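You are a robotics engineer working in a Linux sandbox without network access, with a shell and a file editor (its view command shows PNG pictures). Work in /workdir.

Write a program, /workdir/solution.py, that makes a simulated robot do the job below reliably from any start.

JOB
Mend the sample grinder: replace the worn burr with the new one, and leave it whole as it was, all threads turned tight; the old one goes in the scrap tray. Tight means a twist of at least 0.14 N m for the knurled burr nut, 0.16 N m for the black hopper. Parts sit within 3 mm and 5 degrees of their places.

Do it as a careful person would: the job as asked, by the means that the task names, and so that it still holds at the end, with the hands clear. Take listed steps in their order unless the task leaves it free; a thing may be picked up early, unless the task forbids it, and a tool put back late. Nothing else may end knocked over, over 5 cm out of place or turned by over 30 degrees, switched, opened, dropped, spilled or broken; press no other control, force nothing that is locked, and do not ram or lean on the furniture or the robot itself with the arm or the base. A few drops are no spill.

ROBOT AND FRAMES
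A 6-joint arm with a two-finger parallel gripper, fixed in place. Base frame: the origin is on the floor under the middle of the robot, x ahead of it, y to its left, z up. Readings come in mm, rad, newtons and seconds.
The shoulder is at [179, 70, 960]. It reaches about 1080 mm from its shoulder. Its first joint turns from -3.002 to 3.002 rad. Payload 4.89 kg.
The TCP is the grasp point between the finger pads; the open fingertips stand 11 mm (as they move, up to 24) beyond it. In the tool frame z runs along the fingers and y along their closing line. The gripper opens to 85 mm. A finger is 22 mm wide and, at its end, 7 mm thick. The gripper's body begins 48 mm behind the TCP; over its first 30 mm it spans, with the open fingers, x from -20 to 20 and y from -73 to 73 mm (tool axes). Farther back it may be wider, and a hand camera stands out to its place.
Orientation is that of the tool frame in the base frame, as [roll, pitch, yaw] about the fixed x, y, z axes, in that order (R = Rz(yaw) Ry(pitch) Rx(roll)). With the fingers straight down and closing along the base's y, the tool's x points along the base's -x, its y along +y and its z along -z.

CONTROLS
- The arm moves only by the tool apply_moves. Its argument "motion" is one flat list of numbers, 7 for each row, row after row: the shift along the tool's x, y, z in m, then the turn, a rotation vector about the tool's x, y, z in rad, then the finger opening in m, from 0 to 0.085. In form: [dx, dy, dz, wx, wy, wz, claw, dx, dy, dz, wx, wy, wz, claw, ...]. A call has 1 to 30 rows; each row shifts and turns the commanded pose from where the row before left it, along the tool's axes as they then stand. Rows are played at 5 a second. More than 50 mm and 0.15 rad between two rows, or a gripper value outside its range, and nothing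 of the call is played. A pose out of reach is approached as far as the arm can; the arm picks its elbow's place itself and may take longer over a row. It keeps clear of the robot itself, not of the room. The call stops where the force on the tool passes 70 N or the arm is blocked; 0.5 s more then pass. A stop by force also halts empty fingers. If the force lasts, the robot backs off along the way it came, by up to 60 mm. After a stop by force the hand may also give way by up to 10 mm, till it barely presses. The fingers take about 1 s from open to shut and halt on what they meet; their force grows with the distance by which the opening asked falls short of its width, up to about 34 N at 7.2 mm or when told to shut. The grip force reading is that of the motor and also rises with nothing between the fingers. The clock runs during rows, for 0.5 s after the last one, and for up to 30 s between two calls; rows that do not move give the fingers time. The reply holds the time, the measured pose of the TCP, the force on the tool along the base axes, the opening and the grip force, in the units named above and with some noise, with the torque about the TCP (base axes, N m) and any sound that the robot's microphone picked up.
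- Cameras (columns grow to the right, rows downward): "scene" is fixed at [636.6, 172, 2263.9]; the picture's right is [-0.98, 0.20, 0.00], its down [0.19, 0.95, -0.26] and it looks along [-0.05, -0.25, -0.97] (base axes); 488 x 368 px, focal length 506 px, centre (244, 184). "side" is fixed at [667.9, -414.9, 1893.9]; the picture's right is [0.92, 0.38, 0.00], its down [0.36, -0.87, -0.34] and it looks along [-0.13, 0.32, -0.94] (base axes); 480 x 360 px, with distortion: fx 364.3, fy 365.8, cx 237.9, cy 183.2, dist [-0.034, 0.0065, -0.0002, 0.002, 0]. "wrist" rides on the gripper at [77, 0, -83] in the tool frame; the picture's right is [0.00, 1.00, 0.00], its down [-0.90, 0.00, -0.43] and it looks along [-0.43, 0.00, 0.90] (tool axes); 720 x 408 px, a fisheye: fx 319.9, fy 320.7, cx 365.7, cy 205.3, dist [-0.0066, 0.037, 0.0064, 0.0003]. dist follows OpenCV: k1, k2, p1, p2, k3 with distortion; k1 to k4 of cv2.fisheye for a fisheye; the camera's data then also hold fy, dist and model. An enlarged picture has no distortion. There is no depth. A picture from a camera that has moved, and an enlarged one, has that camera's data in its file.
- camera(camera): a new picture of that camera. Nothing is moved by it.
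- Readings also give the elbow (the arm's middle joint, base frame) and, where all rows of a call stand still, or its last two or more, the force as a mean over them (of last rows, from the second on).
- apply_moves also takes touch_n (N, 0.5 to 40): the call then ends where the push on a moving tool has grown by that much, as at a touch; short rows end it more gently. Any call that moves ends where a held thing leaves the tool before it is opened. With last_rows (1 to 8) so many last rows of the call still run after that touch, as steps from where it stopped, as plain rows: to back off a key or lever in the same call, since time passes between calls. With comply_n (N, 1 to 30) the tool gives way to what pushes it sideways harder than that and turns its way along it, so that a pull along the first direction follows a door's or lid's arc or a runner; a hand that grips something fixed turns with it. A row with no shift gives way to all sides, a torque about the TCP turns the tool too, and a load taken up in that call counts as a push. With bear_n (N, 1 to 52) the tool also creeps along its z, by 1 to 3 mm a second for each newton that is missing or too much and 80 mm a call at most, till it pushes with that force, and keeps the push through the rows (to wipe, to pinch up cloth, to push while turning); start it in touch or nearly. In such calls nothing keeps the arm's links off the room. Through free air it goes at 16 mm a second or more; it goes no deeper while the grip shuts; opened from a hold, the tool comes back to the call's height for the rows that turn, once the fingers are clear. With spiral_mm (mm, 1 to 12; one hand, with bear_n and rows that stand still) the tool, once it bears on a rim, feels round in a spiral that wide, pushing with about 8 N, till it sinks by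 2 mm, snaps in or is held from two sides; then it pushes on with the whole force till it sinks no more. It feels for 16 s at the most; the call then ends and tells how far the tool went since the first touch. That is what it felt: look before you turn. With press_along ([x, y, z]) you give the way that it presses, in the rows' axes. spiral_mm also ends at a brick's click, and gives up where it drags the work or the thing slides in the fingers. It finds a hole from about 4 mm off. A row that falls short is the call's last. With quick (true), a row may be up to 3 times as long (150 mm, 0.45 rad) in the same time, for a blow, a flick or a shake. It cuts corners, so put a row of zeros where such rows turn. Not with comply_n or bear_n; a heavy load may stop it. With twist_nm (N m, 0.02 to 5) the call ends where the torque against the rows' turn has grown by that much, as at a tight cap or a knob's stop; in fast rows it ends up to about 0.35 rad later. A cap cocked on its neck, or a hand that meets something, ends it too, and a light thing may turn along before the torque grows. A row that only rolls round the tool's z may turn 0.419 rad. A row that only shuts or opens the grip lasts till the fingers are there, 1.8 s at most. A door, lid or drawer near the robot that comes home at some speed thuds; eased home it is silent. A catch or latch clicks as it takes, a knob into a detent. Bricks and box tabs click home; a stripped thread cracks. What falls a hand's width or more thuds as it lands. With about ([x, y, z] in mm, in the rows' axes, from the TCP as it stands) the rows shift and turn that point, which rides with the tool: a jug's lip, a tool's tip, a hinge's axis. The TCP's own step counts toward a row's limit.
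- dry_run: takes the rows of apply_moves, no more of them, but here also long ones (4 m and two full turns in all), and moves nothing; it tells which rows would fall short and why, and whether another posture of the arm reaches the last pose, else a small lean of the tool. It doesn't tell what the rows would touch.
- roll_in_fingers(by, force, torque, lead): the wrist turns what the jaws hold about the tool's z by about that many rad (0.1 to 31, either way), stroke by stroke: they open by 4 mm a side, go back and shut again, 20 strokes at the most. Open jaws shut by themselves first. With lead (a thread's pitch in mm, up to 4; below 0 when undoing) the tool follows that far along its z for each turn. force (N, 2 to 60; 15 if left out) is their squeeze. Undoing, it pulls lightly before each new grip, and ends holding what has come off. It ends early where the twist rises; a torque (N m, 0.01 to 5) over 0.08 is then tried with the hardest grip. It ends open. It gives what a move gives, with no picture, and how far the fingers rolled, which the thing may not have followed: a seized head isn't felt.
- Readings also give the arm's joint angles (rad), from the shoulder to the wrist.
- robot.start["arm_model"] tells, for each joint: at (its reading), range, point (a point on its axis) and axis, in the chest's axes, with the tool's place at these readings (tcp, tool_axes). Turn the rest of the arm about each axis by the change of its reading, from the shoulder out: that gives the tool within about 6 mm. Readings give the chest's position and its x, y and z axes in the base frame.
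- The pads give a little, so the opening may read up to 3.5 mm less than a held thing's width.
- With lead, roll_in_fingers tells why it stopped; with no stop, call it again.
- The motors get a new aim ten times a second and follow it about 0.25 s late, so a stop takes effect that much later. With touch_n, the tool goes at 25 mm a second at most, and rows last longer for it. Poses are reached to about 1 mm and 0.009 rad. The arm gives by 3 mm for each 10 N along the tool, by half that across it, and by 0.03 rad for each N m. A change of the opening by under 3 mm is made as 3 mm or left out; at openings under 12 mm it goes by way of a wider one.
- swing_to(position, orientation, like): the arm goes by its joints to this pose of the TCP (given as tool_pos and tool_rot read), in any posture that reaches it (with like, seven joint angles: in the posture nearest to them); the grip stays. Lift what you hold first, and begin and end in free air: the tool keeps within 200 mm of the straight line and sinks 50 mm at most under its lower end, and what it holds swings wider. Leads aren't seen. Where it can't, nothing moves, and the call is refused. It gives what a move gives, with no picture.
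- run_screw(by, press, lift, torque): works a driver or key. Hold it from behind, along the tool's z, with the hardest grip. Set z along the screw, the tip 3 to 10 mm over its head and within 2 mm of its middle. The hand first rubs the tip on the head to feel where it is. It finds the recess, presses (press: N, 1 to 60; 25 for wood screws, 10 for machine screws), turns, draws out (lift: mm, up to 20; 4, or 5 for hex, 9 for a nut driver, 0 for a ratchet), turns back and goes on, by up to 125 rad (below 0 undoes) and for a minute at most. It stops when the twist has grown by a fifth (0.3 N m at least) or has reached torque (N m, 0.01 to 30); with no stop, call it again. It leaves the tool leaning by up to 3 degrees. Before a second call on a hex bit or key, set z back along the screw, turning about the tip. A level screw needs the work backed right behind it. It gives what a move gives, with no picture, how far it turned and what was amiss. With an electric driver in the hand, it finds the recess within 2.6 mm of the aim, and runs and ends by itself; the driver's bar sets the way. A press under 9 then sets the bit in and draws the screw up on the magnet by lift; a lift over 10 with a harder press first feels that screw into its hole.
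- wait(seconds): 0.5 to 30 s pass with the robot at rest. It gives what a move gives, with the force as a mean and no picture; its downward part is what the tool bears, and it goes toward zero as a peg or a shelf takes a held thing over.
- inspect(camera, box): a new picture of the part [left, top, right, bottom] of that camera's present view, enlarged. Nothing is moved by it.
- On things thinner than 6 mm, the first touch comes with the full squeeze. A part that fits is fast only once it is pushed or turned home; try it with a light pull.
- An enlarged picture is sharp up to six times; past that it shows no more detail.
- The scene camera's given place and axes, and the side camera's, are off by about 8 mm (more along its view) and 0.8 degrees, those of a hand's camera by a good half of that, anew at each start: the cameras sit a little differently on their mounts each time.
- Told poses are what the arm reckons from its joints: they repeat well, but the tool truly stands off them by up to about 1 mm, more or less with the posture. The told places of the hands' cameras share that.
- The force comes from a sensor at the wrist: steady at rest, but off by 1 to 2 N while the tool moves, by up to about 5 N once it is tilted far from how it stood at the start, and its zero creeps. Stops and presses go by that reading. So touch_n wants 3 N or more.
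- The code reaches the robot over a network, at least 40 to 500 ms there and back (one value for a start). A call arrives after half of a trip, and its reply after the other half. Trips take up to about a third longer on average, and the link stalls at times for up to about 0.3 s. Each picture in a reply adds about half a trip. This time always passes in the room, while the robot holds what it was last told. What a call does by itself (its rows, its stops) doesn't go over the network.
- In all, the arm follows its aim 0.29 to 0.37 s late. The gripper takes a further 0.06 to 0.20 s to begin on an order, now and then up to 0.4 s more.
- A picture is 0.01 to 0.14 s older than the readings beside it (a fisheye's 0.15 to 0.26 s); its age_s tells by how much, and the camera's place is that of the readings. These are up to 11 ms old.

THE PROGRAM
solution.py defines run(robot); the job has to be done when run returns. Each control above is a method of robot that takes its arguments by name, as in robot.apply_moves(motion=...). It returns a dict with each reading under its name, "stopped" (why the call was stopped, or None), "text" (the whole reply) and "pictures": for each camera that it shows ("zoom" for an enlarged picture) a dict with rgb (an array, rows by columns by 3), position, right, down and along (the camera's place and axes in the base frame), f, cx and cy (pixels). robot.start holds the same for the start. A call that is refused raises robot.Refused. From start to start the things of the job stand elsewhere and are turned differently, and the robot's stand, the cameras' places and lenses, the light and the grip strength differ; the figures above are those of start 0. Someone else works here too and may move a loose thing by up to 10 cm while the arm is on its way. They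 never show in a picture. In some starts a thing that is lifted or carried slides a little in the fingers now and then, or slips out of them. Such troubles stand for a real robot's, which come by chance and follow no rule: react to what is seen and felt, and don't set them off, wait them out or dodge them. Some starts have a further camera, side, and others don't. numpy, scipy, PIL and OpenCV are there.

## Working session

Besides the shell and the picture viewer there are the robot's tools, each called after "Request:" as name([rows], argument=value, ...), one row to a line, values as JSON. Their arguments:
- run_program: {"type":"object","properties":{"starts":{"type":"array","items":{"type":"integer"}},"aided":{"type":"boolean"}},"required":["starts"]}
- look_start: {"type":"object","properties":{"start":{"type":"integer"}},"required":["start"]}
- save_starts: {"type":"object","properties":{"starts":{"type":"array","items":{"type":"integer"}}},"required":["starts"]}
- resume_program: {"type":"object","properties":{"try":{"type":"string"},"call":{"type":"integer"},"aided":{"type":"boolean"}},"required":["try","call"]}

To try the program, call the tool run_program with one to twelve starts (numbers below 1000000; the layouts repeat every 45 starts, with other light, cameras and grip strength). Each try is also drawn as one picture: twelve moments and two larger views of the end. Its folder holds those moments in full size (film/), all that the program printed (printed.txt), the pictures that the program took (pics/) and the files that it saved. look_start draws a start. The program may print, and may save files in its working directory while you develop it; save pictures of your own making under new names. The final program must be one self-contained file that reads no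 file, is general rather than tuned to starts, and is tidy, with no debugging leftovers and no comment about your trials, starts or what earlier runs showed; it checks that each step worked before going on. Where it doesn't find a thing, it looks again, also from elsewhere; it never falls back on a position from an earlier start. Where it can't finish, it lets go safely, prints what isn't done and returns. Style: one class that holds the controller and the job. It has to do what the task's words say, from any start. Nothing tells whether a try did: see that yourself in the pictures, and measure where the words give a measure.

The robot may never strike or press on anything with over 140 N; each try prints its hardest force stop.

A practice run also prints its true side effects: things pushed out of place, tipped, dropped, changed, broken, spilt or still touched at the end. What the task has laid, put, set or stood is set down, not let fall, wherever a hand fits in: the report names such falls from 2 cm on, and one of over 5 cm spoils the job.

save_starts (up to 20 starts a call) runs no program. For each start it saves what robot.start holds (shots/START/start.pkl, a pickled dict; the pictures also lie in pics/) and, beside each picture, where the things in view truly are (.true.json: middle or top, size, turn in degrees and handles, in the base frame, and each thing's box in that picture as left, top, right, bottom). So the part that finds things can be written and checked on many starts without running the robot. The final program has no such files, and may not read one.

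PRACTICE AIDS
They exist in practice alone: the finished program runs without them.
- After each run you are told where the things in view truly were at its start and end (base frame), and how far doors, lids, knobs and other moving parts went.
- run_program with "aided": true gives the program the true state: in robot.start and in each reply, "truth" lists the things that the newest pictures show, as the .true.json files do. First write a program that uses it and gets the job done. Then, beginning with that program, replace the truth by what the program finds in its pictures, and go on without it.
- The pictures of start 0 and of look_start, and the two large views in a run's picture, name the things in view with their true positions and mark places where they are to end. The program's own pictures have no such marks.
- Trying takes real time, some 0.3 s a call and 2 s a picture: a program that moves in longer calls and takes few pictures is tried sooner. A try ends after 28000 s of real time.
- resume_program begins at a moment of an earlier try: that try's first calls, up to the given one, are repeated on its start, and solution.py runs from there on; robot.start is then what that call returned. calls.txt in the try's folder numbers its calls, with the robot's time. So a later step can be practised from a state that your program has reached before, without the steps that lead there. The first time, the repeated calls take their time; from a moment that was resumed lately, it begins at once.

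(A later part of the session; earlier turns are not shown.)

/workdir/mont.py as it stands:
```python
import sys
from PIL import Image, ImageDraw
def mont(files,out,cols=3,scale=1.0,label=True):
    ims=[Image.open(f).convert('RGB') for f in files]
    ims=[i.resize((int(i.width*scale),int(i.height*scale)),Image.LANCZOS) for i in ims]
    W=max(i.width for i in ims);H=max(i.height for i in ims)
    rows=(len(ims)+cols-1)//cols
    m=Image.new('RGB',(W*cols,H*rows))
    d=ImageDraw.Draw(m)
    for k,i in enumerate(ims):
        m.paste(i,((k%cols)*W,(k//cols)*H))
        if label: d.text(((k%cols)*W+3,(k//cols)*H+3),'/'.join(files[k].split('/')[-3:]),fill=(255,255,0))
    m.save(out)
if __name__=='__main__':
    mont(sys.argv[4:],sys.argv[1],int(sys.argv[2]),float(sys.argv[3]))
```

```bash
cd /workdir && cut -c1-190 runs/011_start0/log.txt | head -230
```

```text
   0    0.0 > prepare
   5    4.5    m nut r=0.93 q=1.00 c=(603.2 -257.1 1096.7) n=(0.0 0.0) err(-1.8 4.9 5.2) truetilt 0 
   5    4.5 > study_grinder
   8    9.8    m nut r=0.93 q=0.99 c=(604.0 -266.5 1096.8) n=(0.0 0.0) err(-1.0 -4.5 5.3) truetilt 0 
  11   14.1    m nut r=0.93 q=0.96 c=(600.7 -259.8 1095.7) n=(0.0 0.0) err(-4.3 2.2 4.2) truetilt 0 
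  14   18.4    m nut r=0.93 q=0.97 c=(605.6 -261.4 1093.8) n=(0.0 0.0) err(0.6 0.6 2.3) truetilt 0 
  17   22.7    m nut r=0.92 q=0.93 c=(605.8 -261.6 1092.5) n=(0.0 0.0) err(0.8 0.4 1.0) truetilt 0 
  19   25.1    m nut r=0.89 q=0.95 c=(605.5 -261.9 1091.5) n=(0.0 0.0) err(0.5 0.1 -0.0) truetilt 0 
  21   29.1    m nut r=0.93 q=1.00 c=(605.1 -261.4 1092.8) n=(0.0 0.0) err(0.1 0.6 1.3) truetilt 0 
  23   33.0    m nut r=0.88 q=0.90 c=(605.6 -261.7 1094.3) n=(0.0 0.0) err(0.6 0.3 2.8) truetilt 0 
  25   39.6    ~ {'touch_n': 3.5} stopped in row 16: touch p (605.4 -261.9 1152.2) F (0.6 -0.5 0.7) op 50.4
  26   40.8 < study_grinder mount (-2.4 2.7 5.7) (-0.01 -0.08 0.12) axis (605.6 -261.6 910.5)
  30   46.2 > find_loose new burr
  33   49.7    m new burr r=0.36 q=0.54 c=(677.0 -190.0 926.1) n=(0.0 0.0) err(192.0 -93.0 -7.9) truetilt 0 (-0.05 -0.06)True
  34   49.7    m new burr r=0.39 q=0.60 c=(609.4 -203.6 938.3) n=(0.0 0.0) err(124.4 -106.6 4.3) truetilt 0 (-0.16 -0.23)True
  34   49.7 < prepare card ('(957.6 -525.6 910.5)', '(-0.76 -0.65)', 1.57) true [652.0, -485.0, 1043.0] tray (797.6 -181.6 922.5) 0.93 true [790.0, -180.0, 914.0]
  34   49.7 > remove hopper
  34   49.7 > look_at_grinder (-2.6)
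  36   55.9    m nut r=0.93 q=1.00 c=(605.7 -262.0 1092.8) n=(0.0 0.0) err(0.7 -0.0 1.3) truetilt 0 (0.06 0.82)True
  36   55.9 < look_at_grinder axis (605.7 -262.0 910.5)
  38   57.5    m hopper r=0.78 q=0.98 c=(605.6 -262.2 1131.9) n=(0.0 -0.5) err(0.6 0.2 1.5) truetilt 0 (-0.15 -0.27)True
  41   66.6 > unscrew hopper (136.0)
  42   70.6    roll -5.2 p-axis (-0.4 -1.0 209.1) F (-0.2 -3.2 -0.7) Tz -0.04 op 57.2 gf 33.7
  47   82.4    roll -5.2 p-axis (-0.7 -0.3 210.2) F (1.2 -0.8 -0.3) Tz -0.04 op 57.7 gf 33.8
  52   93.9    roll -5.2 p-axis (-0.1 -0.2 209.9) F (0.3 -1.2 -0.6) Tz 0.0 op 57.7 gf 34.3
  54   97.3 > put_aside
  56  102.8    . bare (0.274)
  58  105.1    . bare (0.582)
  60  107.0    . bare (0.543)
  62  108.7    . bare (0.558)
  64  110.8    . bare (0.224)
  66  113.2    . bare (0.584)
  66  113.2 > set_down (557.6 -81.6 910.5) (-0.0)
  67  115.2 > look_in_hand
  68  115.2    m hopper r=0.60 q=0.90 c=(560.0 -82.8 1029.3) n=(1.6 -2.1) err(1.8 0.7 0.8) truetilt 0 (-0.07 -0.14)True
  68  115.2 < look_in_hand True foot (1.1 2.4 69.8) n (-2.6 -1.4)
  69  119.4    ~ {'touch_n': 4.0} stopped in row 16: touch p (556.3 -81.6 981.3) F (-0.2 -0.7 0.7) op 57.7
  71  122.7 > remove ring
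  71  122.7 > look_at_grinder (0.0)
  73  126.1    m nut r=0.94 q=1.00 c=(605.3 -261.4 1092.5) n=(0.0 0.0) err(0.3 0.6 1.0) truetilt 0 (0.05 0.79)True
  73  126.1 < look_at_grinder axis (605.3 -261.4 910.5)
  75  127.8    m ring r=0.97 q=0.97 c=(605.4 -261.5 1077.3) n=(-0.0 0.1) err(0.4 0.4 0.3) truetilt 0 (0.85 -0.11)True
  79  138.6 > put_aside
  81  141.7    . bare (0.367)
  83  145.1    . bare (0.941)
  83  145.1 > set_down (461.6 -153.6 910.5) (0.4)
  84  147.4 > look_in_hand
  85  147.4    m ring r=0.90 q=0.99 c=(462.9 -153.5 974.6) n=(-0.2 0.1) err(1.0 0.4 0.6) truetilt 0 (0.84 -0.10)True
  85  147.4 < look_in_hand True foot (-1.0 0.9 33.6) n (0.1 -0.0)
  86  151.7    ~ {'touch_n': 4.0} stopped in row 16: touch p (460.3 -153.1 943.9) F (0.9 -0.5 0.2) op 51.5
  88  154.5 > remove nut
  88  154.5 > look_at_grinder (-2.6)
  90  161.1    m nut r=0.91 q=1.00 c=(605.5 -262.4 1092.6) n=(0.0 0.0) err(0.5 -0.4 1.1) truetilt 0 (0.07 0.84)True
  90  161.1 < look_at_grinder axis (605.5 -262.4 910.5)
  92  162.9    m nut r=0.77 q=0.93 c=(605.8 -262.2 1093.9) n=(-3.4 1.7) err(1.3 -0.4 2.4) truetilt 0 (0.09 0.88)True
  95  169.4 > unscrew nut (167.0)
  96  173.9    roll -5.2 p-axis (-0.3 0.1 193.4) F (-0.5 -0.8 -2.9) Tz 0.01 op 20.8 gf 33.6
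 101  187.1    roll -5.2 p-axis (-0.3 -0.2 194.4) F (-0.7 -0.2 -3.5) Tz 0.03 op 20.8 gf 33.7
 106  199.6    roll -5.2 p-axis (-0.3 -0.1 196.1) F (-0.1 -0.9 -0.5) Tz -0.02 op 20.8 gf 34.0
 111  210.8    roll -5.2 p-axis (-0.4 0.1 198.2) F (0.1 -0.5 -0.4) Tz -0.01 op 20.0 gf 34.0
 116  222.3    roll -5.2 p-axis (-0.2 -0.3 200.6) F (-0.1 -0.2 -0.3) Tz -0.02 op 20.8 gf 33.6
 121  234.9    roll -5.2 p-axis (-0.2 -0.1 203.3) F (-0.5 -0.7 -0.2) Tz 0.02 op 20.8 gf 34.3
 126  248.3    roll -5.2 p-axis (-0.2 -0.0 206.3) F (-0.4 -0.2 -1.6) Tz -0.02 op 20.3 gf 34.1
 131  260.8    roll -5.2 p-axis (-0.4 -0.1 210.4) F (0.2 -0.8 -0.6) Tz 0.0 op 20.3 gf 34.0
 133  263.2 > put_aside
 135  269.9    . bare (0.781)
 137  272.6    . bare (0.802)
 139  277.4    . bare (1.000)
 139  277.4 > set_down (449.6 -345.6 910.5) (0.8)
 140  279.5 > look_in_hand
 141  279.5    m nut r=0.29 q=0.62 c=(443.3 -340.9 963.6) n=(-4.5 -5.6) err(-6.1 5.8 15.2) truetilt 1 (0.05 0.55)True
 142  279.5    m nut r=0.75 q=0.96 c=(451.9 -345.4 947.1) n=(-1.8 1.6) err(2.2 0.4 -1.4) truetilt 1 (0.10 0.94)True
 142  279.5 < look_in_hand True foot (-3.0 0.5 37.4) n (2.3 1.0)
 143  283.5    ~ {'touch_n': 4.0} stopped in row 12: touch p (448.8 -346.1 945.6) F (-0.1 -0.7 0.6) op 20.3
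 145  286.1 > remove worn burr
 145  286.1 > look_at_grinder (0.0)
 147  289.6    m neck r=0.87 q=1.00 c=(605.5 -261.8 1056.4) n=(0.0 0.0) vs axis(0.0 0.6 -0.7) (-0.19 -0.28)True
 147  289.6 < look_at_grinder axis (605.5 -261.8 910.5)
 149  291.4    m worn burr r=0.69 q=0.72 c=(603.8 -260.5 1086.4) n=(-15.8 -10.3) err(2.1 3.6 10.1) truetilt 0 (0.24 0.35)True
 152  299.0 ! remove InterruptedError('the fingers did not get hold of the worn burr')
 152  299.0 > clear_hand
 154  302.1 > remove worn burr
 154  302.1 > look_at_grinder (0.0)
 156  303.7    m neck r=0.88 q=1.00 c=(605.6 -261.3 1056.5) n=(0.0 0.0) vs axis(0.1 0.5 -0.7) (-0.19 -0.28)True
 156  303.7 < look_at_grinder axis (605.5 -261.3 910.5)
 158  305.4    m worn burr r=0.67 q=0.79 c=(603.8 -260.4 1085.9) n=(-11.1 -11.3) err(1.1 5.0 9.4) truetilt 0 (0.24 0.34)True
 161  313.0 ! remove InterruptedError('the fingers did not get hold of the worn burr')
 161  313.0 > clear_hand
 163  316.1 > remove worn burr
 163  316.1 > look_at_grinder (0.0)
 165  317.7    m neck r=0.88 q=1.00 c=(605.7 -261.5 1056.1) n=(0.0 0.0) vs axis(0.2 -0.2 -1.1) (-0.18 -0.29)True
 165  317.7 < look_at_grinder axis (605.7 -261.5 910.5)
 167  319.5    m worn burr r=0.66 q=0.85 c=(605.5 -261.3 1079.4) n=(-10.1 -6.0) err(2.6 1.9 2.7) truetilt 0 (0.25 0.34)True
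 171  328.6    ~ {} stopped in row 5: the held thing left the tool p (605.8 -261.6 1114.9) F (0.1 -0.9 -0.7) op 18.5
 171  328.6 ! remove InterruptedError('the worn burr slipped out of the fingers')
 171  328.6 > clear_hand
 173  331.4 > remove worn burr
 173  331.4 > look_at_grinder (0.0)
 175  333.1    m neck r=0.87 q=1.00 c=(605.4 -261.6 1056.5) n=(0.0 0.0) vs axis(-0.2 -0.1 -0.6) (-0.19 -0.28)True
 175  333.1 < look_at_grinder axis (605.4 -261.6 910.5)
 177  334.8    m worn burr r=0.69 q=0.90 c=(605.6 -261.5 1077.8) n=(0.3 -1.3) err(0.6 0.7 0.8) truetilt 0 (0.25 0.36)True
 181  344.7 > put_in_tray
 181  344.7 > find_tray
 183  347.3 < find_tray tray (793.6 -181.6 922.5) 0.87 true [790.0, -180.0, 914.0]
 183  347.3 > set_down (793.6 -181.6 914.5) (-0.6)
 184  350.1 > look_in_hand
 185  350.1    m worn burr r=0.87 q=0.98 c=(793.1 -180.8 970.8) n=(0.4 -0.7) err(0.1 1.4 1.8) truetilt 0 (0.26 0.41)True
 185  350.1 < look_in_hand True foot (1.6 0.9 29.3) n (-0.9 -0.3)
 186  354.1    ~ {'touch_n': 4.0} stopped in row 15: touch p (794.1 -182.3 945.5) F (-0.2 -0.6 -0.5) op 32.5
 188  356.9 > find_tray
 190  359.1 < find_tray tray (789.6 -181.6 922.5) 0.80 true [790.0, -180.0, 914.0]
 191  359.1    m worn burr r=0.81 q=0.99 c=(794.8 -182.1 938.4) n=(0.0 0.0) err(0.8 0.9 0.4) truetilt 0 (0.24 0.39)True
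 191  359.1 > fit new burr
 191  359.1 > pick new burr
 191  359.1 > find_loose new burr
 194  362.3    m new burr r=0.15 q=0.42 c=(647.4 -323.1 936.8) n=(0.0 0.0) err(162.4 -226.1 2.8) truetilt 0 (-0.16 -0.22)True
 195  362.3    m new burr r=0.38 q=0.53 c=(671.6 -191.0 933.9) n=(0.0 0.0) err(186.6 -94.0 -0.1) truetilt 0 (-0.05 -0.08)True
 196  362.3    m new burr r=0.43 q=0.63 c=(623.1 -196.2 935.4) n=(0.0 0.0) err(138.1 -99.2 1.4) truetilt 0 (-0.16 -0.24)True
 197  368.0    ~ {} stops so far: 1, the hardest at 70 N | stopped in row 15: the force on the tool passed its limit at 70 N (the readings are from after the stop) p (624.5 -191.2 1036.2) F 
 197  368.0 ! pick InterruptedError('stopped in row 15: the force on the tool passed its limit at 70 N (the readings are from after the stop); the commanded pose is now the measured one')
 197  368.0 ! fit InterruptedError('stopped in row 15: the force on the tool passed its limit at 70 N (the readings are from after the stop); the commanded pose is now the measured one')
 197  368.0 > clear_hand
 198  369.6    ~ {} stops so far: 1, the hardest at 70 N p (624.4 -191.0 1036.1) F (-0.5 -2.0 0.3) op 73.3
 199  371.8    ~ {} stops so far: 1, the hardest at 70 N p (624.8 -190.6 1125.8) F (0.1 -1.7 0.2) op 73.3
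 199  371.8 > fit new burr
 199  371.8 > pick new burr
 199  371.8 > find_loose new burr
 200  374.9    ~ {} stops so far: 1, the hardest at 70 N p (640.7 -207.6 1133.7) F (-0.1 -0.9 0.4) op 85.3
 202  374.9    m new burr r=0.36 q=0.59 c=(674.8 -191.0 927.9) n=(0.0 0.0) err(189.8 -94.0 -6.1) truetilt 0 (-0.05 -0.08)True
 203  374.9    m new burr r=0.44 q=0.65 c=(617.4 -198.3 936.6) n=(0.0 0.0) err(132.4 -101.3 2.6) truetilt 0 (-0.16 -0.24)True
 204  380.5    ~ {} stops so far: 1, the hardest at 70 N p (617.5 -192.5 974.5) F (-4.5 -0.3 7.1) op 54.3
 205  380.5    m new burr r=0.15 q=0.52 c=(610.6 -209.6 933.4) n=(0.0 0.0) err(125.6 -112.6 -0.6) truetilt 0 (-0.14 -0.17)True
 205  380.5 ! pick InterruptedError('the new burr is no longer where it was')
 205  380.5 ! fit InterruptedError('the new burr is no longer where it was')
 205  380.5 > clear_hand
 206  383.3    ~ {} stops so far: 1, the hardest at 70 N p (616.9 -192.2 974.4) F (0.4 -1.8 0.6) op 74.9
 207  386.3    ~ {} stops so far: 1, the hardest at 70 N p (619.0 -192.8 1126.5) F (0.5 -1.6 -0.6) op 74.9
 207  386.3 > fit new burr
 207  386.3 > pick new burr
 207  386.3 > find_loose new burr
 208  389.3    ~ {} stops so far: 1, the hardest at 70 N p (635.0 -210.1 1134.0) F (-0.2 -0.2 -0.2) op 85.3
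 210  389.3    m new burr r=0.36 q=0.61 c=(670.2 -190.4 938.6) n=(0.0 0.0) err(185.2 -93.4 4.6) truetilt 0 (-0.05 -0.08)True
 211  395.9    ~ {} stops so far: 1, the hardest at 70 N p (676.2 -187.6 972.8) F (0.4 -1.6 -0.6) op 53.3
 212  395.9    m new burr r=0.10 q=0.68 c=(667.5 -198.4 937.4) n=(0.0 0.0) err(182.5 -101.4 3.4) truetilt 0 (-0.13 -0.17)True
 212  395.9 ! pick InterruptedError('the new burr is no longer where it was')
 212  395.9 ! fit InterruptedError('the new burr is no longer where it was')
 212  395.9 > clear_hand
 213  397.9    ~ {} stops so far: 1, the hardest at 70 N p (676.2 -187.6 972.9) F (1.5 -1.4 -0.2) op 73.3
 214  400.9    ~ {} stops so far: 1, the hardest at 70 N p (675.9 -187.6 1126.8) F (0.2 -2.0 0.0) op 73.3
 214  400.9 > fit new burr
 214  400.9 > pick new burr
 214  400.9 > find_loose new burr
 215  405.1    ~ {} stops so far: 1, the hardest at 70 N p (688.8 -201.0 1114.1) F (0.2 -1.0 -0.4) op 85.3
 217  405.1    m new burr r=0.95 q=0.98 c=(794.4 -181.9 939.6) n=(0.0 0.0) err(309.4 -84.9 5.6) truetilt 0 (0.24 0.35)False
 218  405.1    m new burr r=0.31 q=0.46 c=(678.6 -191.1 922.2) n=(0.0 0.0) err(193.6 -94.1 -11.8) truetilt 0 (-0.09 -0.07)True
 219  405.1    m new burr r=0.39 q=0.70 c=(597.7 -200.6 936.9) n=(0.0 0.0) err(112.7 -103.6 2.9) truetilt 0 (-0.16 -0.23)True
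 220  410.6    ~ {} stops so far: 1, the hardest at 70 N p (596.0 -195.7 973.0) F (-0.5 -1.5 0.3) op 53.3
 221  410.6    m new burr r=0.16 q=0.57 c=(601.1 -208.7 934.8) n=(0.0 0.0) err(116.1 -111.7 0.8) truetilt 0 (-0.14 -0.16)True
 221  410.6 ! pick InterruptedError('the new burr is no longer where it was')
 221  410.6 ! fit InterruptedError('the new burr is no longer where it was')
 221  410.6 > clear_hand
 222  412.5    ~ {} stops so far: 1, the hardest at 70 N p (596.0 -195.7 973.0) F (-0.3 -1.4 0.5) op 73.3
 223  415.6    ~ {} stops so far: 1, the hardest at 70 N p (595.8 -195.2 1127.1) F (-0.1 -1.3 0.7) op 73.3
 223  415.6 > fit new burr
 223  415.6 > pick new burr
 223  415.6 > find_loose new burr
 224  418.0    ~ {} stops so far: 1, the hardest at 70 N p (613.9 -211.9 1134.2) F (-0.3 0.1 0.1) op 85.3
 226  418.0    m new burr r=0.40 q=0.55 c=(670.9 -190.6 933.5) n=(0.0 0.0) err(185.9 -93.6 -0.5) truetilt 0 (-0.04 -0.07)True
 227  418.0    m new burr r=0.43 q=0.63 c=(626.8 -196.9 940.5) n=(0.0 0.0) err(141.8 -99.9 6.5) truetilt 0 (-0.16 -0.23)True
 228  423.5    ~ {} stops so far: 2, the hardest at 75 N | stopped in row 16: the force on the tool passed its limit at 75 N (the readings are from after the stop) p (623.6 -194.7 1023.4) F 
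 228  423.5 ! pick InterruptedError('stopped in row 16: the force on the tool passed its limit at 75 N (the readings are from after the stop); the commanded pose is now the measured one')
 228  423.5 ! fit InterruptedError('stopped in row 16: the force on the tool passed its limit at 75 N (the readings are from after the stop); the commanded pose is now the measured one')
 228  423.5 > clear_hand
 229  425.3    ~ {} stops so far: 2, the hardest at 75 N p (622.7 -194.5 1025.1) F (0.0 -1.8 -0.1) op 84.8
 230  427.5    ~ {} stops so far: 2, the hardest at 75 N p (622.1 -194.1 1128.5) F (0.2 -1.8 0.0) op 84.8
 230  427.5 > fit new burr
 230  427.5 > pick new burr
 230  427.5 > find_loose new burr
 231  430.5    ~ {} stops so far: 2, the hardest at 75 N p (645.0 -207.9 1135.1) F (-0.6 -0.5 -0.5) op 84.8
 233  430.5    m new burr r=0.37 q=0.53 c=(679.7 -191.9 917.7) n=(0.0 0.0) err(194.7 -94.9 -16.3) truetilt 0 (-0.05 -0.08)True
 234  430.5    m new burr r=0.37 q=0.55 c=(656.7 -145.3 927.8) n=(0.0 0.0) err(171.7 -48.3 -6.2) truetilt 0 (-0.12 -0.21)True
 235  430.5    m new burr r=0.45 q=0.69 c=(624.7 -193.8 936.5) n=(0.0 0.0) err(139.7 -96.8 2.5) truetilt 0 (-0.16 -0.24)True
 236  436.7    ~ {} stops so far: 2, the hardest at 75 N p (624.8 -187.6 975.4) F (-4.2 -0.5 7.0) op 54.1
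 237  436.7    m new burr r=0.09 q=0.62 c=(619.7 -200.4 937.7) n=(0.0 0.0) err(134.7 -103.4 3.7) truetilt 0 (-0.15 -0.17)True
 237  436.7 ! pick InterruptedError('the new burr is no longer where it was')
 237  436.7 ! fit InterruptedError('the new burr is no longer where it was')
 237  436.7 > clear_hand
 238  439.5    ~ {} stops so far: 2, the hardest at 75 N p (624.3 -187.4 975.5) F (0.5 -1.3 0.5) op 74.4
 239  442.5    ~ {} stops so far: 2, the hardest at 75 N p (626.0 -187.4 1127.6) F (0.2 -2.1 -0.7) op 74.4
 239  442.5 > clear_hand
 240  443.9    ~ {} stops so far: 2, the hardest at 75 N p (626.0 -187.4 1127.7) F (0.3 -2.2 -0.7) op 85.3
 241  444.9    ~ {} stops so far: 2, the hardest at 75 N p (626.2 -187.5 1133.0) F (0.3 -1.7 0.3) op 85.3
```

```bash
cd /workdir && for s in 1 2 3 5 9 12 15; do echo == $s; grep -E "< study|< prepare" runs/011_start$s/log.txt | cut -c1-200; done; echo; sed -n '/> remove nut/,/> fit new/p' runs/011_start3/log.txt | cut -c1-170 | head -90
```

```text
== 1
  26   51.0 < study_grinder mount (1.2 3.5 -0.9) (0.35 0.34 -0.00) axis (657.8 -402.4 910.0)
  44   79.8 < prepare card ('(913.8 -674.4 910.0)', '(-0.94 -0.34)', 1.45) true [650.0, -603.0, 1043.0] tray (761.8 -222.4 922.0) 0.96 true [757.0, -221.0, 914.0]
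== 2
  26   43.8 < study_grinder mount (4.8 2.2 1.5) (0.08 0.18 -0.05) axis (669.6 -247.3 910.3)
  33   52.7 < prepare card ('(1037.6 -559.3 910.3)', '(-0.76 -0.65)', 1.51) true [740.0, -519.0, 1043.0] tray (905.6 -235.3 922.3) 0.84 true [900.0, -234.0, 914.0]
== 3
  26   36.5 < study_grinder mount (0.2 -0.0 -1.9) (0.31 0.32 0.22) axis (568.3 -242.4 910.4)
  65   86.4 < prepare card ('(912.3 -490.4 910.4)', '(-0.80 -0.60)', 1.49) true [604.0, -437.0, 1043.0] tray (732.3 -114.4 922.4) 0.92 true [731.0, -112.0, 914.0]
== 5
  26   42.3 < study_grinder mount (-4.9 5.4 -4.2) (0.32 -0.16 0.14) axis (697.1 -332.5 911.4)
  33   51.0 < prepare card ('(745.1 -476.5 911.4)', '(-0.20 -0.98)', 1.49) true [715.0, -567.0, 1043.0] tray (857.1 -304.5 923.4) 0.85 true [854.0, -300.0, 914.0]
== 9
  26   36.8 < study_grinder mount (-0.8 -0.3 -2.0) (0.07 -0.13 0.22) axis (784.9 -339.3 909.7)
  74   92.8 < prepare card ('(1104.9 -275.3 909.7)', '(-0.02 -1.00)', 1.61) true [664.0, -605.0, 1043.0] tray (600.9 -251.3 921.7) 0.97 true [602.0, -249.0, 914.0]
== 12
  26   45.6 < study_grinder mount (-1.4 -0.1 5.3) (0.08 -0.15 0.11) axis (598.2 -388.5 909.9)
  38   61.7 < prepare card ('(998.2 -652.5 909.9)', '(-0.89 -0.45)', 1.48) true [690.0, -565.0, 1043.0] tray (778.2 -256.5 921.9) 0.89 true [775.0, -256.0, 914.0]
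== 15
  26   37.2 < study_grinder mount (1.6 -1.8 10.6) (-0.27 0.15 -0.35) axis (772.9 -320.2 910.3)
  33   44.6 < prepare card ('(948.9 -608.2 910.3)', '(-0.97 -0.23)', 1.47) true [688.0, -507.0, 1043.0] tray (756.9 -104.2 922.3) 0.97 true [756.0, -106.0, 914.0]

 113  185.6 > remove nut
 113  185.6 > look_at_grinder (-2.6)
 115  190.1    m nut r=0.91 q=0.95 c=(568.4 -242.3 1093.4) n=(0.0 0.0) err(0.4 -0.3 1.9) truetilt 0 (0.06 0.83)True
 115  190.1 < look_at_grinder axis (568.3 -242.3 910.4)
 117  191.6    m nut r=0.76 q=0.93 c=(568.7 -242.2 1094.1) n=(-2.9 2.2) err(1.1 -0.5 2.6) truetilt 0 (0.09 0.88)True
 120  197.5 > unscrew nut (167.0)
 121  201.0    roll -5.2 p-axis (-0.1 0.3 194.2) F (0.2 -0.2 0.2) Tz -0.01 op 20.7 gf 43.6
 126  212.1    roll -5.2 p-axis (0.0 0.2 195.4) F (-0.3 -0.2 0.1) Tz -0.04 op 20.1 gf 43.8
 131  223.8    roll -5.2 p-axis (-0.1 -0.0 196.8) F (-0.2 -0.6 -3.3) Tz 0.0 op 20.4 gf 44.2
 136  235.7    roll -5.2 p-axis (0.1 0.1 198.8) F (0.4 -0.3 0.8) Tz -0.03 op 20.7 gf 43.6
 141  246.8    roll -5.2 p-axis (-0.2 0.1 201.2) F (0.1 -0.4 -0.5) Tz -0.04 op 20.7 gf 43.6
 146  257.9    roll -5.2 p-axis (-0.1 0.2 203.8) F (0.2 -0.6 -0.7) Tz -0.04 op 20.1 gf 43.9
 151  269.4    roll -5.2 p-axis (-0.1 0.1 206.8) F (0.4 -0.3 -0.9) Tz -0.03 op 20.4 gf 43.2
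 156  280.5    roll -5.2 p-axis (0.3 0.1 211.0) F (0.4 -0.3 -0.4) Tz -0.03 op 20.7 gf 43.6
 158  282.7 > put_aside
 160  289.0    . bare (0.724)
 162  291.5    . bare (0.828)
 164  296.2    . bare (0.000)
 166  302.0    . bare (0.870)
 166  302.0 > set_down (784.3 -266.4 910.4) (-0.8)
 167  304.3 > look_in_hand
 168  304.3    m nut r=0.43 q=0.96 c=(785.2 -268.8 946.0) n=(-0.1 2.5) err(1.2 -3.1 -1.5) truetilt 0 (0.07 0.91)True
 168  304.3 < look_in_hand True foot (-3.4 0.2 37.8) n (2.5 0.6)
 169  307.5    ~ {'touch_n': 4.0} stopped in row 12: touch p (784.0 -265.6 946.3) F (0.5 -0.8 0.5) op 20.1
 171  310.1 > remove worn burr
 171  310.1 > look_at_grinder (0.0)
 173  312.4    m neck r=0.87 q=1.00 c=(568.6 -242.7 1056.2) n=(0.0 0.0) vs axis(0.4 -0.4 -0.8) (-0.28 -0.29)True
 173  312.4 < look_at_grinder axis (568.6 -242.7 910.4)
 175  313.9    m worn burr r=0.69 q=0.86 c=(567.7 -241.7 1078.0) n=(1.1 -0.3) err(-0.5 0.4 1.0) truetilt 0 (0.25 0.36)True
 179  323.2 > put_in_tray
 179  323.2 > find_tray
 180  324.9    ~ {} heard: thud | stopped in row 4: the held thing left the tool p (701.9 -169.9 1137.6) F (-0.1 -0.5 -0.5) op 19.2
 180  324.9 ! find_tray InterruptedError('the worn burr slipped out of the fingers')
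 180  324.9 ! put_in_tray InterruptedError('the worn burr slipped out of the fingers')
 180  324.9 ! remove InterruptedError('the worn burr slipped out of the fingers')
 180  324.9 > clear_hand
 182  327.3 > remove worn burr
 182  327.3 > look_at_grinder (0.0)
 184  329.2    m neck r=0.87 q=1.00 c=(568.3 -242.6 1056.1) n=(0.0 0.0) vs axis(-0.2 0.1 -0.9) (-0.19 -0.28)True
 184  329.2 < look_at_grinder axis (568.3 -242.5 910.4)
 186  330.7    m worn burr r=0.50 q=0.72 c=(558.7 -243.8 1092.4) n=(-7.6 -18.3) err(-350.7 -21.0 158.2) truetilt 0 (-0.15 -0.18)False
 188  334.1    m worn burr r=0.36 q=0.54 c=(580.1 -231.3 1116.1) n=(1.6 0.1) err(-331.3 -12.3 181.1) truetilt 0 (-0.15 -0.20)False
 188  334.1 > find_tray
 190  338.0 < find_tray tray (732.3 -114.4 922.4) 0.87 true [731.0, -111.0, 914.0]
 191  338.0    m worn burr r=0.26 q=0.41 c=(766.7 -139.9 941.0) n=(0.0 0.0) err(-144.3 79.1 6.0) truetilt 0 (-0.19 -0.28)False
 191  338.0 > pick worn burr
 191  338.0 > find_loose worn burr
 194  340.3    m worn burr r=0.62 q=0.94 c=(793.6 -274.1 906.5) n=(0.0 0.0) err(-117.4 -55.1 -28.5) truetilt 0 (0.08 0.92)False
 195  340.3    m worn burr r=0.41 q=0.48 c=(631.6 -188.2 936.4) n=(0.0 0.0) err(-279.4 30.8 1.4) truetilt 0 (-0.09 -0.04)False
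 196  340.3    m worn burr r=0.26 q=0.35 c=(683.5 -141.7 957.8) n=(0.0 0.0) err(-227.5 77.3 22.8) truetilt 0 (-0.19 -0.29)False
 199  344.7    m worn burr r=0.62 q=1.00 c=(791.8 -268.8 906.1) n=(0.0 0.0) err(-119.2 -49.8 -28.9) truetilt 0 (0.07 0.87)False
 200  344.7    m worn burr r=0.40 q=0.51 c=(634.3 -196.2 937.7) n=(0.0 0.0) err(-276.7 22.8 2.7) truetilt 0 (-0.06 -0.01)False
 201  344.7    m worn burr r=0.26 q=0.54 c=(727.5 -179.4 940.0) n=(0.0 0.0) err(-183.5 39.6 5.0) truetilt 0 (-0.10 -0.20)False
 204  351.3    m worn burr r=0.64 q=0.97 c=(788.1 -276.0 907.0) n=(0.0 0.0) err(-122.9 -57.0 -28.0) truetilt 0 (0.08 0.92)False
 205  351.3    m worn burr r=0.36 q=0.42 c=(634.5 -190.1 921.4) n=(0.0 0.0) err(-276.5 28.9 -13.6) truetilt 0 (-0.12 -0.02)False
 205  351.3 > wide_survey
 216  370.3    m worn burr r=0.94 q=0.97 c=(909.9 -219.6 936.7) n=(0.0 0.0) err(-1.1 -0.6 1.7) truetilt 0 (0.24 0.31)True
 218  373.2    m worn burr r=0.84 q=0.99 c=(911.0 -219.2 935.9) n=(0.0 0.0) err(-0.0 -0.2 0.9) truetilt 0 (0.28 0.50)True
 222  380.8 > put_in_tray
 222  380.8 > find_tray
 223  382.6    ~ {} stopped in row 6: the held thing left the tool p (788.7 -139.3 1124.4) F (0.2 -0.3 -0.4) op 19.2
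 223  382.6 ! find_tray InterruptedError('the worn burr slipped out of the fingers')
 223  382.6 ! put_in_tray InterruptedError('the worn burr slipped out of the fingers')
 223  382.6 ! remove InterruptedError('the worn burr slipped out of the fingers')
 223  382.6 > clear_hand
 224  384.1    ~ {} heard: thud, thud, thud, thud p (788.6 -139.4 1124.6) F (0.3 -0.3 -0.5) op 39.3
 225  385.0    ~ {} heard: thud p (788.4 -139.5 1129.4) F (0.4 -0.2 -0.7) op 39.3
 225  385.0 > remove worn burr
 225  385.0 > look_at_grinder (0.0)
 227  387.3    m neck r=0.86 q=1.00 c=(568.5 -242.4 1056.4) n=(0.0 0.0) vs axis(0.3 0.2 -0.6) (-0.19 -0.28)True
 227  387.3 < look_at_grinder axis (568.5 -242.3 910.4)
 229  388.8    m worn burr r=0.48 q=0.59 c=(559.9 -244.5 1088.4) n=(-10.4 -12.1) err(-1448.9 -921.0 1064.9) truetilt 0 (-0.15 -0.18)False
 231  392.4    m worn burr r=0.49 q=0.65 c=(565.1 -245.1 1091.9) n=(5.7 7.6) err(-1447.1 -925.7 1068.1) truetilt 0 (-0.16 -0.23)False
 231  392.4 > find_tray
 233  395.4 < find_tray tray (732.3 -118.4 922.4) 0.85 true [731.0, -111.0, 914.0]
 234  395.4    m worn burr r=0.26 q=0.42 c=(767.1 -140.1 939.9) n=(0.0 0.0) err(-1243.9 -819.1 915.9) truetilt 0 (-0.18 -0.29)False
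 234  395.4 > pick worn burr
 234  395.4 > find_loose worn burr
 237  397.5    m worn burr r=0.62 q=0.97 c=(787.8 -276.3 906.5) n=(0.0 0.0) err(-1223.2 -955.3 882.5) truetilt 0 (0.08 0.93)False
 238  397.5    m worn burr r=0.26 q=0.49 c=(756.8 -59.6 938.8) n=(0.0 0.0) err(-1254.2 -738.6 914.8) truetilt 0 (-0.08 -0.18)False
 239  397.5    m worn burr r=0.22 q=0.36 c=(767.7 -49.6 945.3) n=(0.0 0.0) err(-1243.3 -728.6 921.3) truetilt 0 (-0.20 -0.22)False
 242  401.9    m worn burr r=0.27 q=0.47 c=(799.2 -46.1 918.1) n=(0.0 0.0) err(-1211.8 -725.1 894.1) truetilt 0 (-0.22 -0.21)False
 243  401.9    m worn burr r=0.30 q=0.40 c=(803.7 -80.9 933.9) n=(0.0 0.0) err(-1207.3 -759.9 909.9) truetilt 0 (-0.24 -0.23)False
 246  408.3    m worn burr r=0.64 q=0.98 c=(782.3 -278.6 907.0) n=(0.0 0.0) err(-1228.7 -957.6 883.0) truetilt 0 (0.08 0.94)False
 247  408.3    m worn burr r=0.27 q=0.49 c=(775.3 -139.5 936.8) n=(0.0 0.0) err(-1235.7 -818.5 912.8) truetilt 0 (-0.18 -0.26)False
 247  408.3 > wide_survey
 258  427.9    m worn burr r=0.65 q=1.00 c=(787.4 -261.6 903.6) n=(0.0 0.0) err(-1223.6 -940.6 879.6) truetilt 0 (-0.34 -0.24)False
 259  427.9    m worn burr r=0.25 q=0.55 c=(756.1 -393.2 939.0) n=(0.0 0.0) err(-1254.9 -1072.2 915.0) truetilt 0 (-0.16 -0.23)False
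 260  427.9    m worn burr r=0.30 q=0.47 c=(814.8 -416.4 960.5) n=(0.0 0.0) err(-1196.2 -1095.4 936.5) truetilt 0 (-0.15 -0.21)False
 263  432.8    m worn burr r=0.67 q=1.00 c=(785.0 -254.9 904.1) n=(0.0 0.0) err(-1226.0 -933.9 880.1) truetilt 0 (-0.34 -0.31)False
```

```bash
cd /workdir && for s in 2 9; do echo == $s; sed -n '/> fit new/,$p' runs/011_start$s/log.txt | cut -c1-170 | head -28; done; echo == 1;  grep -n -B14 -A14 "held thing left" runs/011_start1/log.txt | cut -c1-170 | head -50; echo == 9;  sed -n '/> remove nut/,/> put_aside/p' runs/011_start9/log.txt | cut -c1-170 | head -50
```

```text
== 2
 162  320.6 > fit new burr
 162  320.6 > pick new burr
 162  320.6 > find_loose new burr
 165  325.4    m new burr r=0.97 q=1.00 c=(557.7 -88.0 934.3) n=(0.0 0.0) err(-0.3 -0.0 0.3) truetilt 0 (-0.18 -0.27)True
 167  328.4    m new burr r=0.89 q=1.00 c=(557.9 -88.6 934.2) n=(0.0 0.0) err(-0.1 -0.6 0.2) truetilt 0 (-0.16 -0.21)True
 171  336.9 > look_at_grinder (0.0)
 173  340.8    m neck r=0.86 q=0.98 c=(669.8 -247.5 1055.9) n=(0.0 0.0) vs axis(-0.0 -0.1 -1.1) (-0.17 -0.25)True
 173  340.8 < look_at_grinder axis (669.8 -247.5 910.3)
 173  340.8 > look_in_hand
 174  340.8    m new burr r=0.82 q=0.95 c=(724.0 -284.1 1126.9) n=(0.7 0.8) err(-1.1 -0.3 0.9) truetilt 0 (-0.16 -0.19)True
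 174  340.8 < look_in_hand True foot (0.5 -0.9 28.3) n (-0.3 1.2)
 174  340.8 > insert new burr (0.0)
 176  347.2    ~ {'touch_n': 4.0} stopped in row 15: touch p (669.9 -247.5 1091.7) F (-0.5 0.3 -0.5) op 33.5
 177  349.2    ~ {'touch_n': 4.0} stopped in row 6: touch p (669.6 -247.6 1082.1) F (0.0 0.4 0.0) op 33.5
 177  349.2 < insert foot-axis (-0.7 -0.3 143.5) F (0.0 0.4 0.0) aimerr (-0.4 -0.1 -0.2)
 181  353.9    m new burr r=0.43 q=0.69 c=(671.5 -249.0 1079.9) n=(-29.6 15.4) err(7.7 -4.2 5.1) truetilt 0 (-0.16 -0.20)True
 181  353.9 ! fit InterruptedError('the new burr does not sit well')
 181  353.9 > clear_hand
 183  357.2 > fit new burr
 183  357.2 > pick new burr
 183  357.2 > find_loose new burr
 183  357.2 > wide_survey
 194  378.2    m new burr r=0.66 q=1.00 c=(637.2 -74.9 902.6) n=(0.0 0.0) err(-32.8 173.1 -174.4) truetilt 0 (-0.19 0.06)True
 195  378.2    m new burr r=0.38 q=0.57 c=(711.4 -195.4 928.8) n=(0.0 0.0) err(41.4 52.6 -148.2) truetilt 0 (-0.15 -0.21)True
 196  378.2    m new burr r=0.37 q=0.41 c=(773.4 -190.7 919.7) n=(0.0 0.0) err(103.4 57.3 -157.3) truetilt 0 (-0.00 0.00)False
 199  384.2    m new burr r=0.64 q=1.00 c=(635.8 -69.3 905.5) n=(0.0 0.0) err(-34.2 178.7 -171.5) truetilt 0 (-0.13 0.32)False
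 200  384.2    m new burr r=0.38 q=0.43 c=(772.6 -193.4 920.3) n=(0.0 0.0) err(102.6 54.6 -156.7) truetilt 0 (-0.02 -0.01)False
 201  384.2    m new burr r=0.39 q=0.59 c=(714.1 -161.6 927.7) n=(0.0 0.0) err(44.1 86.4 -149.3) truetilt 0 (-0.15 -0.21)True
== 9
 217  360.5 > fit new burr
 217  360.5 > pick new burr
 217  360.5 > find_loose new burr
 220  363.1    m new burr r=0.89 q=1.00 c=(453.9 -386.0 932.9) n=(0.0 0.0) err(-0.1 0.0 -1.1) truetilt 0 (-0.18 -0.23)True
 222  365.3    m new burr r=0.95 q=1.00 c=(453.7 -385.8 932.8) n=(0.0 0.0) err(-0.3 0.2 -1.2) truetilt 0 (-0.17 -0.21)True
 226  372.8 > look_at_grinder (0.0)
 228  377.1    m neck r=0.85 q=0.90 c=(785.6 -339.8 1054.2) n=(0.0 0.0) vs axis(0.6 -0.4 -2.2) (-0.19 -0.28)True
 228  377.1 < look_at_grinder axis (785.1 -339.5 909.7)
 228  377.1 > look_in_hand
 229  377.1    m new burr r=0.77 q=1.00 c=(828.9 -369.8 1134.0) n=(-7.1 4.5) err(0.4 0.2 -0.9) truetilt 9 (-0.17 -0.21)True
 229  377.1 < look_in_hand True foot (0.1 0.4 30.9) n (-0.6 -0.3)
 229  377.1 > insert new burr (0.0)
 231  382.3    ~ {'touch_n': 4.0} stopped in row 14: touch p (784.7 -339.8 1094.5) F (-0.1 0.8 -1.1) op 34.0
 232  383.8    ~ {'touch_n': 4.0} stopped in row 5: touch p (784.7 -339.7 1088.9) F (-0.6 0.9 -1.4) op 34.0
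 233  385.2    ~ {'touch_n': 4.0} stopped in row 4: touch p (784.5 -339.6 1084.1) F (-0.9 1.0 -0.6) op 34.0
 233  385.2 < insert foot-axis (-0.2 0.0 143.4) F (-0.9 1.0 -0.6) aimerr (-0.2 0.1 -0.2)
 237  389.3    m new burr r=0.44 q=0.69 c=(765.8 -328.1 1123.6) n=(-3.0 -13.2) err(-18.6 14.6 47.0) truetilt 0 (-0.15 -0.19)True
 237  389.3 ! fit InterruptedError('the new burr does not sit well')
 237  389.3 > clear_hand
 239  391.9 > fit new burr
 239  391.9 > pick new burr
 239  391.9 > find_loose new burr
 239  391.9 > wide_survey
 250  410.5    m new burr r=0.36 q=0.45 c=(680.7 -291.2 916.7) n=(0.0 0.0) err(-104.3 48.8 -160.3) truetilt 0 (-0.02 -0.00)False
 251  410.5    m new burr r=0.36 q=0.59 c=(822.9 -283.4 927.0) n=(0.0 0.0) err(37.9 56.6 -150.0) truetilt 0 (-0.18 -0.25)True
 254  414.9    m new burr r=0.93 q=0.98 c=(601.2 -252.2 937.7) n=(0.0 0.0) err(-183.8 87.8 -139.3) truetilt 0 (0.24 0.33)False
 255  414.9    m new burr r=0.36 q=0.46 c=(681.6 -293.5 921.4) n=(0.0 0.0) err(-103.4 46.5 -155.6) truetilt 0 (-0.02 -0.01)False
 256  414.9    m new burr r=0.21 q=0.35 c=(753.0 -177.1 945.3) n=(0.0 0.0) err(-32.0 162.9 -131.7) truetilt 0 (-0.12 -0.22)True
== 1
70- 143  318.5    roll -5.2 p-axis (0.4 0.2 209.7) F (-0.8 0.3 -0.3) Tz 0.0 op 20.4 gf 33.2
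71- 145  321.5 > put_aside
72- 147  328.2    . bare (1.000)
73- 147  328.2 > set_down (465.8 -414.4 910.0) (-0.0)
74- 148  331.0 > look_in_hand
75- 149  331.0    m nut r=0.28 q=0.98 c=(466.3 -415.1 948.2) n=(-1.1 2.9) err(0.5 -1.5 -2.3) truetilt 0 (0.08 0.92)True
76- 150  331.0    m nut r=0.73 q=0.97 c=(466.3 -415.0 948.4) n=(-0.9 2.7) err(0.4 -1.4 -2.1) truetilt 0 (0.09 0.92)True
77- 150  331.0 < look_in_hand True foot (-1.8 0.3 36.7) n (2.9 0.4)
78- 151  336.3    ~ {'touch_n': 4.0} stopped in row 13: touch p (466.5 -414.5 945.0) F (0.1 -0.4 -0.2) op 20.4
79- 153  340.1 > remove worn burr
80- 153  340.1 > look_at_grinder (0.0)
81- 155  344.0    m neck r=0.87 q=0.99 c=(657.9 -402.0 1056.2) n=(0.0 0.0) vs axis(0.2 0.7 -0.5) (-0.19 -0.28)True
82- 155  344.0 < look_at_grinder axis (657.9 -401.9 910.0)
83- 157  346.7    m worn burr r=0.67 q=0.71 c=(655.9 -400.1 1089.3) n=(-19.0 -9.1) err(1.9 3.8 13.1) truetilt 0 (0.25 0.34)True
84: 160  355.5    ~ {} stopped in row 2: the held thing left the tool p (657.8 -401.7 1100.7) F (-0.5 0.0 0.5) op 19.9
85: 160  355.5 ! remove InterruptedError('stopped in row 2: the held thing left the tool; the commanded pose is now the measured one')
86- 160  355.5 > clear_hand
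87- 162  359.0 > remove worn burr
88- 162  359.0 > look_at_grinder (0.0)
89- 164  361.0    m neck r=0.88 q=1.00 c=(657.7 -402.1 1056.2) n=(0.0 0.0) vs axis(-0.2 -0.2 -0.5) (-0.19 -0.28)True
90- 164  361.0 < look_at_grinder axis (657.7 -402.1 910.0)
91- 166  363.5    m worn burr r=0.66 q=0.86 c=(657.5 -401.9 1079.1) n=(-0.0 -2.6) err(-0.5 0.6 2.1) truetilt 0 (0.24 0.33)True
92- 170  374.9 > put_in_tray
93- 170  374.9 > find_tray
94- 172  377.7 < find_tray tray (757.8 -226.4 922.0) 0.86 true [757.0, -221.0, 914.0]
95- 172  377.7 > set_down (757.8 -226.4 914.0) (-0.9)
96- 173  381.7 > look_in_hand
97- 174  381.7    m worn burr r=0.91 q=0.97 c=(757.6 -225.0 972.0) n=(0.1 -1.0) err(-0.4 1.2 2.0) truetilt 0 (0.25 0.40)True
98- 174  381.7 < look_in_hand True foot (2.1 0.1 27.3) n (-0.8 0.2)
99- 175  386.6    ~ {'touch_n': 4.0} stopped in row 15: touch p (758.5 -228.6 943.2) F (0.0 -0.6 0.4) op 32.4
== 9
 126  186.0 > remove nut
 126  186.0 > look_at_grinder (-2.6)
 128  191.1    m nut r=0.91 q=0.98 c=(784.9 -339.2 1090.8) n=(0.0 0.0) err(-0.1 -0.2 -0.7) truetilt 0 (0.06 0.81)True
 128  191.1 < look_at_grinder axis (785.0 -339.2 909.7)
 130  192.6    m nut r=0.77 q=0.90 c=(785.2 -339.1 1091.9) n=(-3.0 1.7) err(0.6 -0.3 0.4) truetilt 0 (0.08 0.85)True
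 133  198.6 > unscrew nut (167.0)
 134  202.2    roll -5.2 p-axis (0.2 -1.1 194.1) F (-3.6 -0.9 -0.9) Tz -0.02 op 20.0 gf 28.7
 139  213.4    roll -5.2 p-axis (-0.1 -0.8 195.8) F (-2.2 -1.7 -0.1) Tz -0.01 op 20.8 gf 29.0
 144  224.4    roll -5.2 p-axis (-0.2 -0.7 197.9) F (-2.1 -1.8 0.4) Tz -0.02 op 20.8 gf 28.4
 149  235.4    roll -5.2 p-axis (-0.2 -1.0 200.2) F (-3.3 -0.5 -0.4) Tz -0.02 op 20.4 gf 29.0
 154  246.5    roll -5.2 p-axis (-0.3 0.0 203.0) F (-3.1 -1.0 0.0) Tz -0.03 op 20.0 gf 28.5
 159  257.3    roll -5.2 p-axis (-0.0 -1.1 206.2) F (-2.1 -2.1 0.0) Tz -0.02 op 20.8 gf 28.3
 164  268.1    roll -5.2 p-axis (0.1 -1.1 209.5) F (0.0 -2.8 0.0) Tz -0.01 op 20.8 gf 28.6
 168  275.7 ! unscrew InterruptedError('the fingers did not get hold of the nut')
 168  275.7 ! remove InterruptedError('the fingers did not get hold of the nut')
 168  275.7 > clear_hand
 170  278.1 > remove nut
 170  278.1 > look_at_grinder (-2.6)
 172  279.6    m nut r=0.84 q=0.97 c=(784.8 -339.5 1097.9) n=(0.0 0.0) err(-0.2 -0.5 -1.6) truetilt 0 (0.05 0.80)True
 172  279.6 < look_at_grinder axis (784.2 -339.6 909.7)
 174  281.1    m nut r=0.68 q=0.88 c=(784.4 -339.3 1096.9) n=(1.1 -0.5) err(-0.8 -0.2 -2.6) truetilt 0 (0.08 0.85)True
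 177  286.9 > unscrew nut (172.1)
 178  290.4    roll -5.2 p-axis (0.1 0.2 200.0) F (-0.3 0.1 -0.1) Tz 0.0 op 20.4 gf 28.9
 183  301.2    roll -5.2 p-axis (0.2 -0.0 201.3) F (0.0 0.5 -0.2) Tz 0.0 op 20.4 gf 28.6
 188  312.0    roll -5.2 p-axis (0.7 -0.1 203.6) F (-0.4 0.7 -0.3) Tz -0.01 op 20.8 gf 28.7
 190  314.2 > put_aside
```

```bash
cd /workdir && ls runs/011_start3 | head -20; sed -n '174,182p;218,226p' runs/011_start3/calls.txt | cut -c1-250; ls runs/011_start3/pics | sed -n '1,400p' | grep png | tr '\n' ' '
```

```text
calls.txt
film
film.png
log.txt
pics
printed.txt
solution.py
survey.pkl
174 313.9 s apply_moves
175 314.1 s inspect
176 315.5 s apply_moves
177 319.6 s apply_moves
178 321.3 s apply_moves
179 323.2 s apply_moves
180 324.9 s apply_moves
181 326.4 s apply_moves
182 327.3 s apply_moves
218 373.3 s inspect
219 374.3 s apply_moves
220 377.8 s apply_moves
221 379.5 s apply_moves
222 380.8 s apply_moves
223 382.6 s apply_moves
224 384.1 s apply_moves
225 385.0 s apply_moves
226 387.3 s apply_moves
000_scene.png 000_side.png 000_wrist.png 002_scene.png 004_wrist.png 005_zoom.png 008_wrist.png 009_zoom.png 011_wrist.png 012_zoom.png 015_wrist.png 016_zoom.png 018_wrist.png 019_zoom.png 022_zoom.png 024_zoom.png 027_zoom.png 033_wrist.png 036_wrist.png 038_wrist.png 039_zoom.png 040_zoom.png 043_wrist.png 044_zoom.png 045_zoom.png 046_zoom.png 049_wrist.png 050_zoom.png 051_zoom.png 052_zoom.png 054_wrist.png 057_wrist.png 059_wrist.png 062_wrist.png 064_wrist.png 065_zoom.png 066_zoom.png 067_zoom.png 070_wrist.png 071_zoom.png 072_zoom.png 073_zoom.png 076_wrist.png 077_zoom.png 080_zoom.png 082_zoom.png 106_wrist.png 108_wrist.png 111_wrist.png 113_zoom.png 119_zoom.png 121_zoom.png 128_wrist.png 131_wrist.png 133_zoom.png 139_zoom.png 141_zoom.png 191_wrist.png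 193_wrist.png 196_wrist.png 198_wrist.png 200_zoom.png 206_zoom.png 208_zoom.png 218_zoom.png 220_zoom.png 222_zoom.png 224_wrist.png 225_zoom.png 227_wrist.png 228_zoom.png 229_zoom.png 230_zoom.png 233_wrist.png 234_zoom.png 235_zoom.png 236_zoom.png 238_wrist.png 239_zoom.png 240_zoom.png 242_wrist.png 244_wrist.png 246_wrist.png 249_wrist.png 251_wrist.png 252_zoom.png 254_zoom.png 264_zoom.png 266_zoom.png 268_zoom.png 270_wrist.png 271_zoom.png 273_wrist.png 274_zoom.png 275_zoom.png 276_zoom.png 278_wrist.png 279_zoom.png 280_zoom.png 283_wrist.png 284_zoom.png 285_zoom.png 287_wrist.png 289_wrist.png 291_wrist.png 293_wrist.png 295_wrist.png 296_zoom.png 297_zoom.png 298_zoom.png 301_wrist.png 302_zoom.png 303_zoom.png 304_zoom.png 306_wrist.png 307_zoom.png 308_zoom.png 309_zoom.png 311_wrist.png 312_zoom.png 313_zoom.png 314_zoom.png 316_wrist.png 317_zoom.png 318_zoom.png 319_zoom.png 321_wrist.png 322_zoom.png 323_zoom.png 324_zoom.png 327_wrist.png 328_zoom.png 329_zoom.png 330_zoom.png 332_wrist.png 333_zoom.png 334_zoom.png 
```

```bash
cd /workdir && python3 mont.py /tmp/m.png 3 0.6 runs/011_start3/pics/{208,220,222,254,264,266}_zoom.png; python3 -c "
from PIL import Image; print(Image.open('/tmp/m.png').size, Image.open('/workdir/runs/011_start3/pics/220_zoom.png').size)"; head -3 runs/011_start3/calls.txt
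```

```text
(1296, 864) (720, 720)
1 0.9 s apply_moves
2 1.0 s camera
3 3.5 s apply_moves
```

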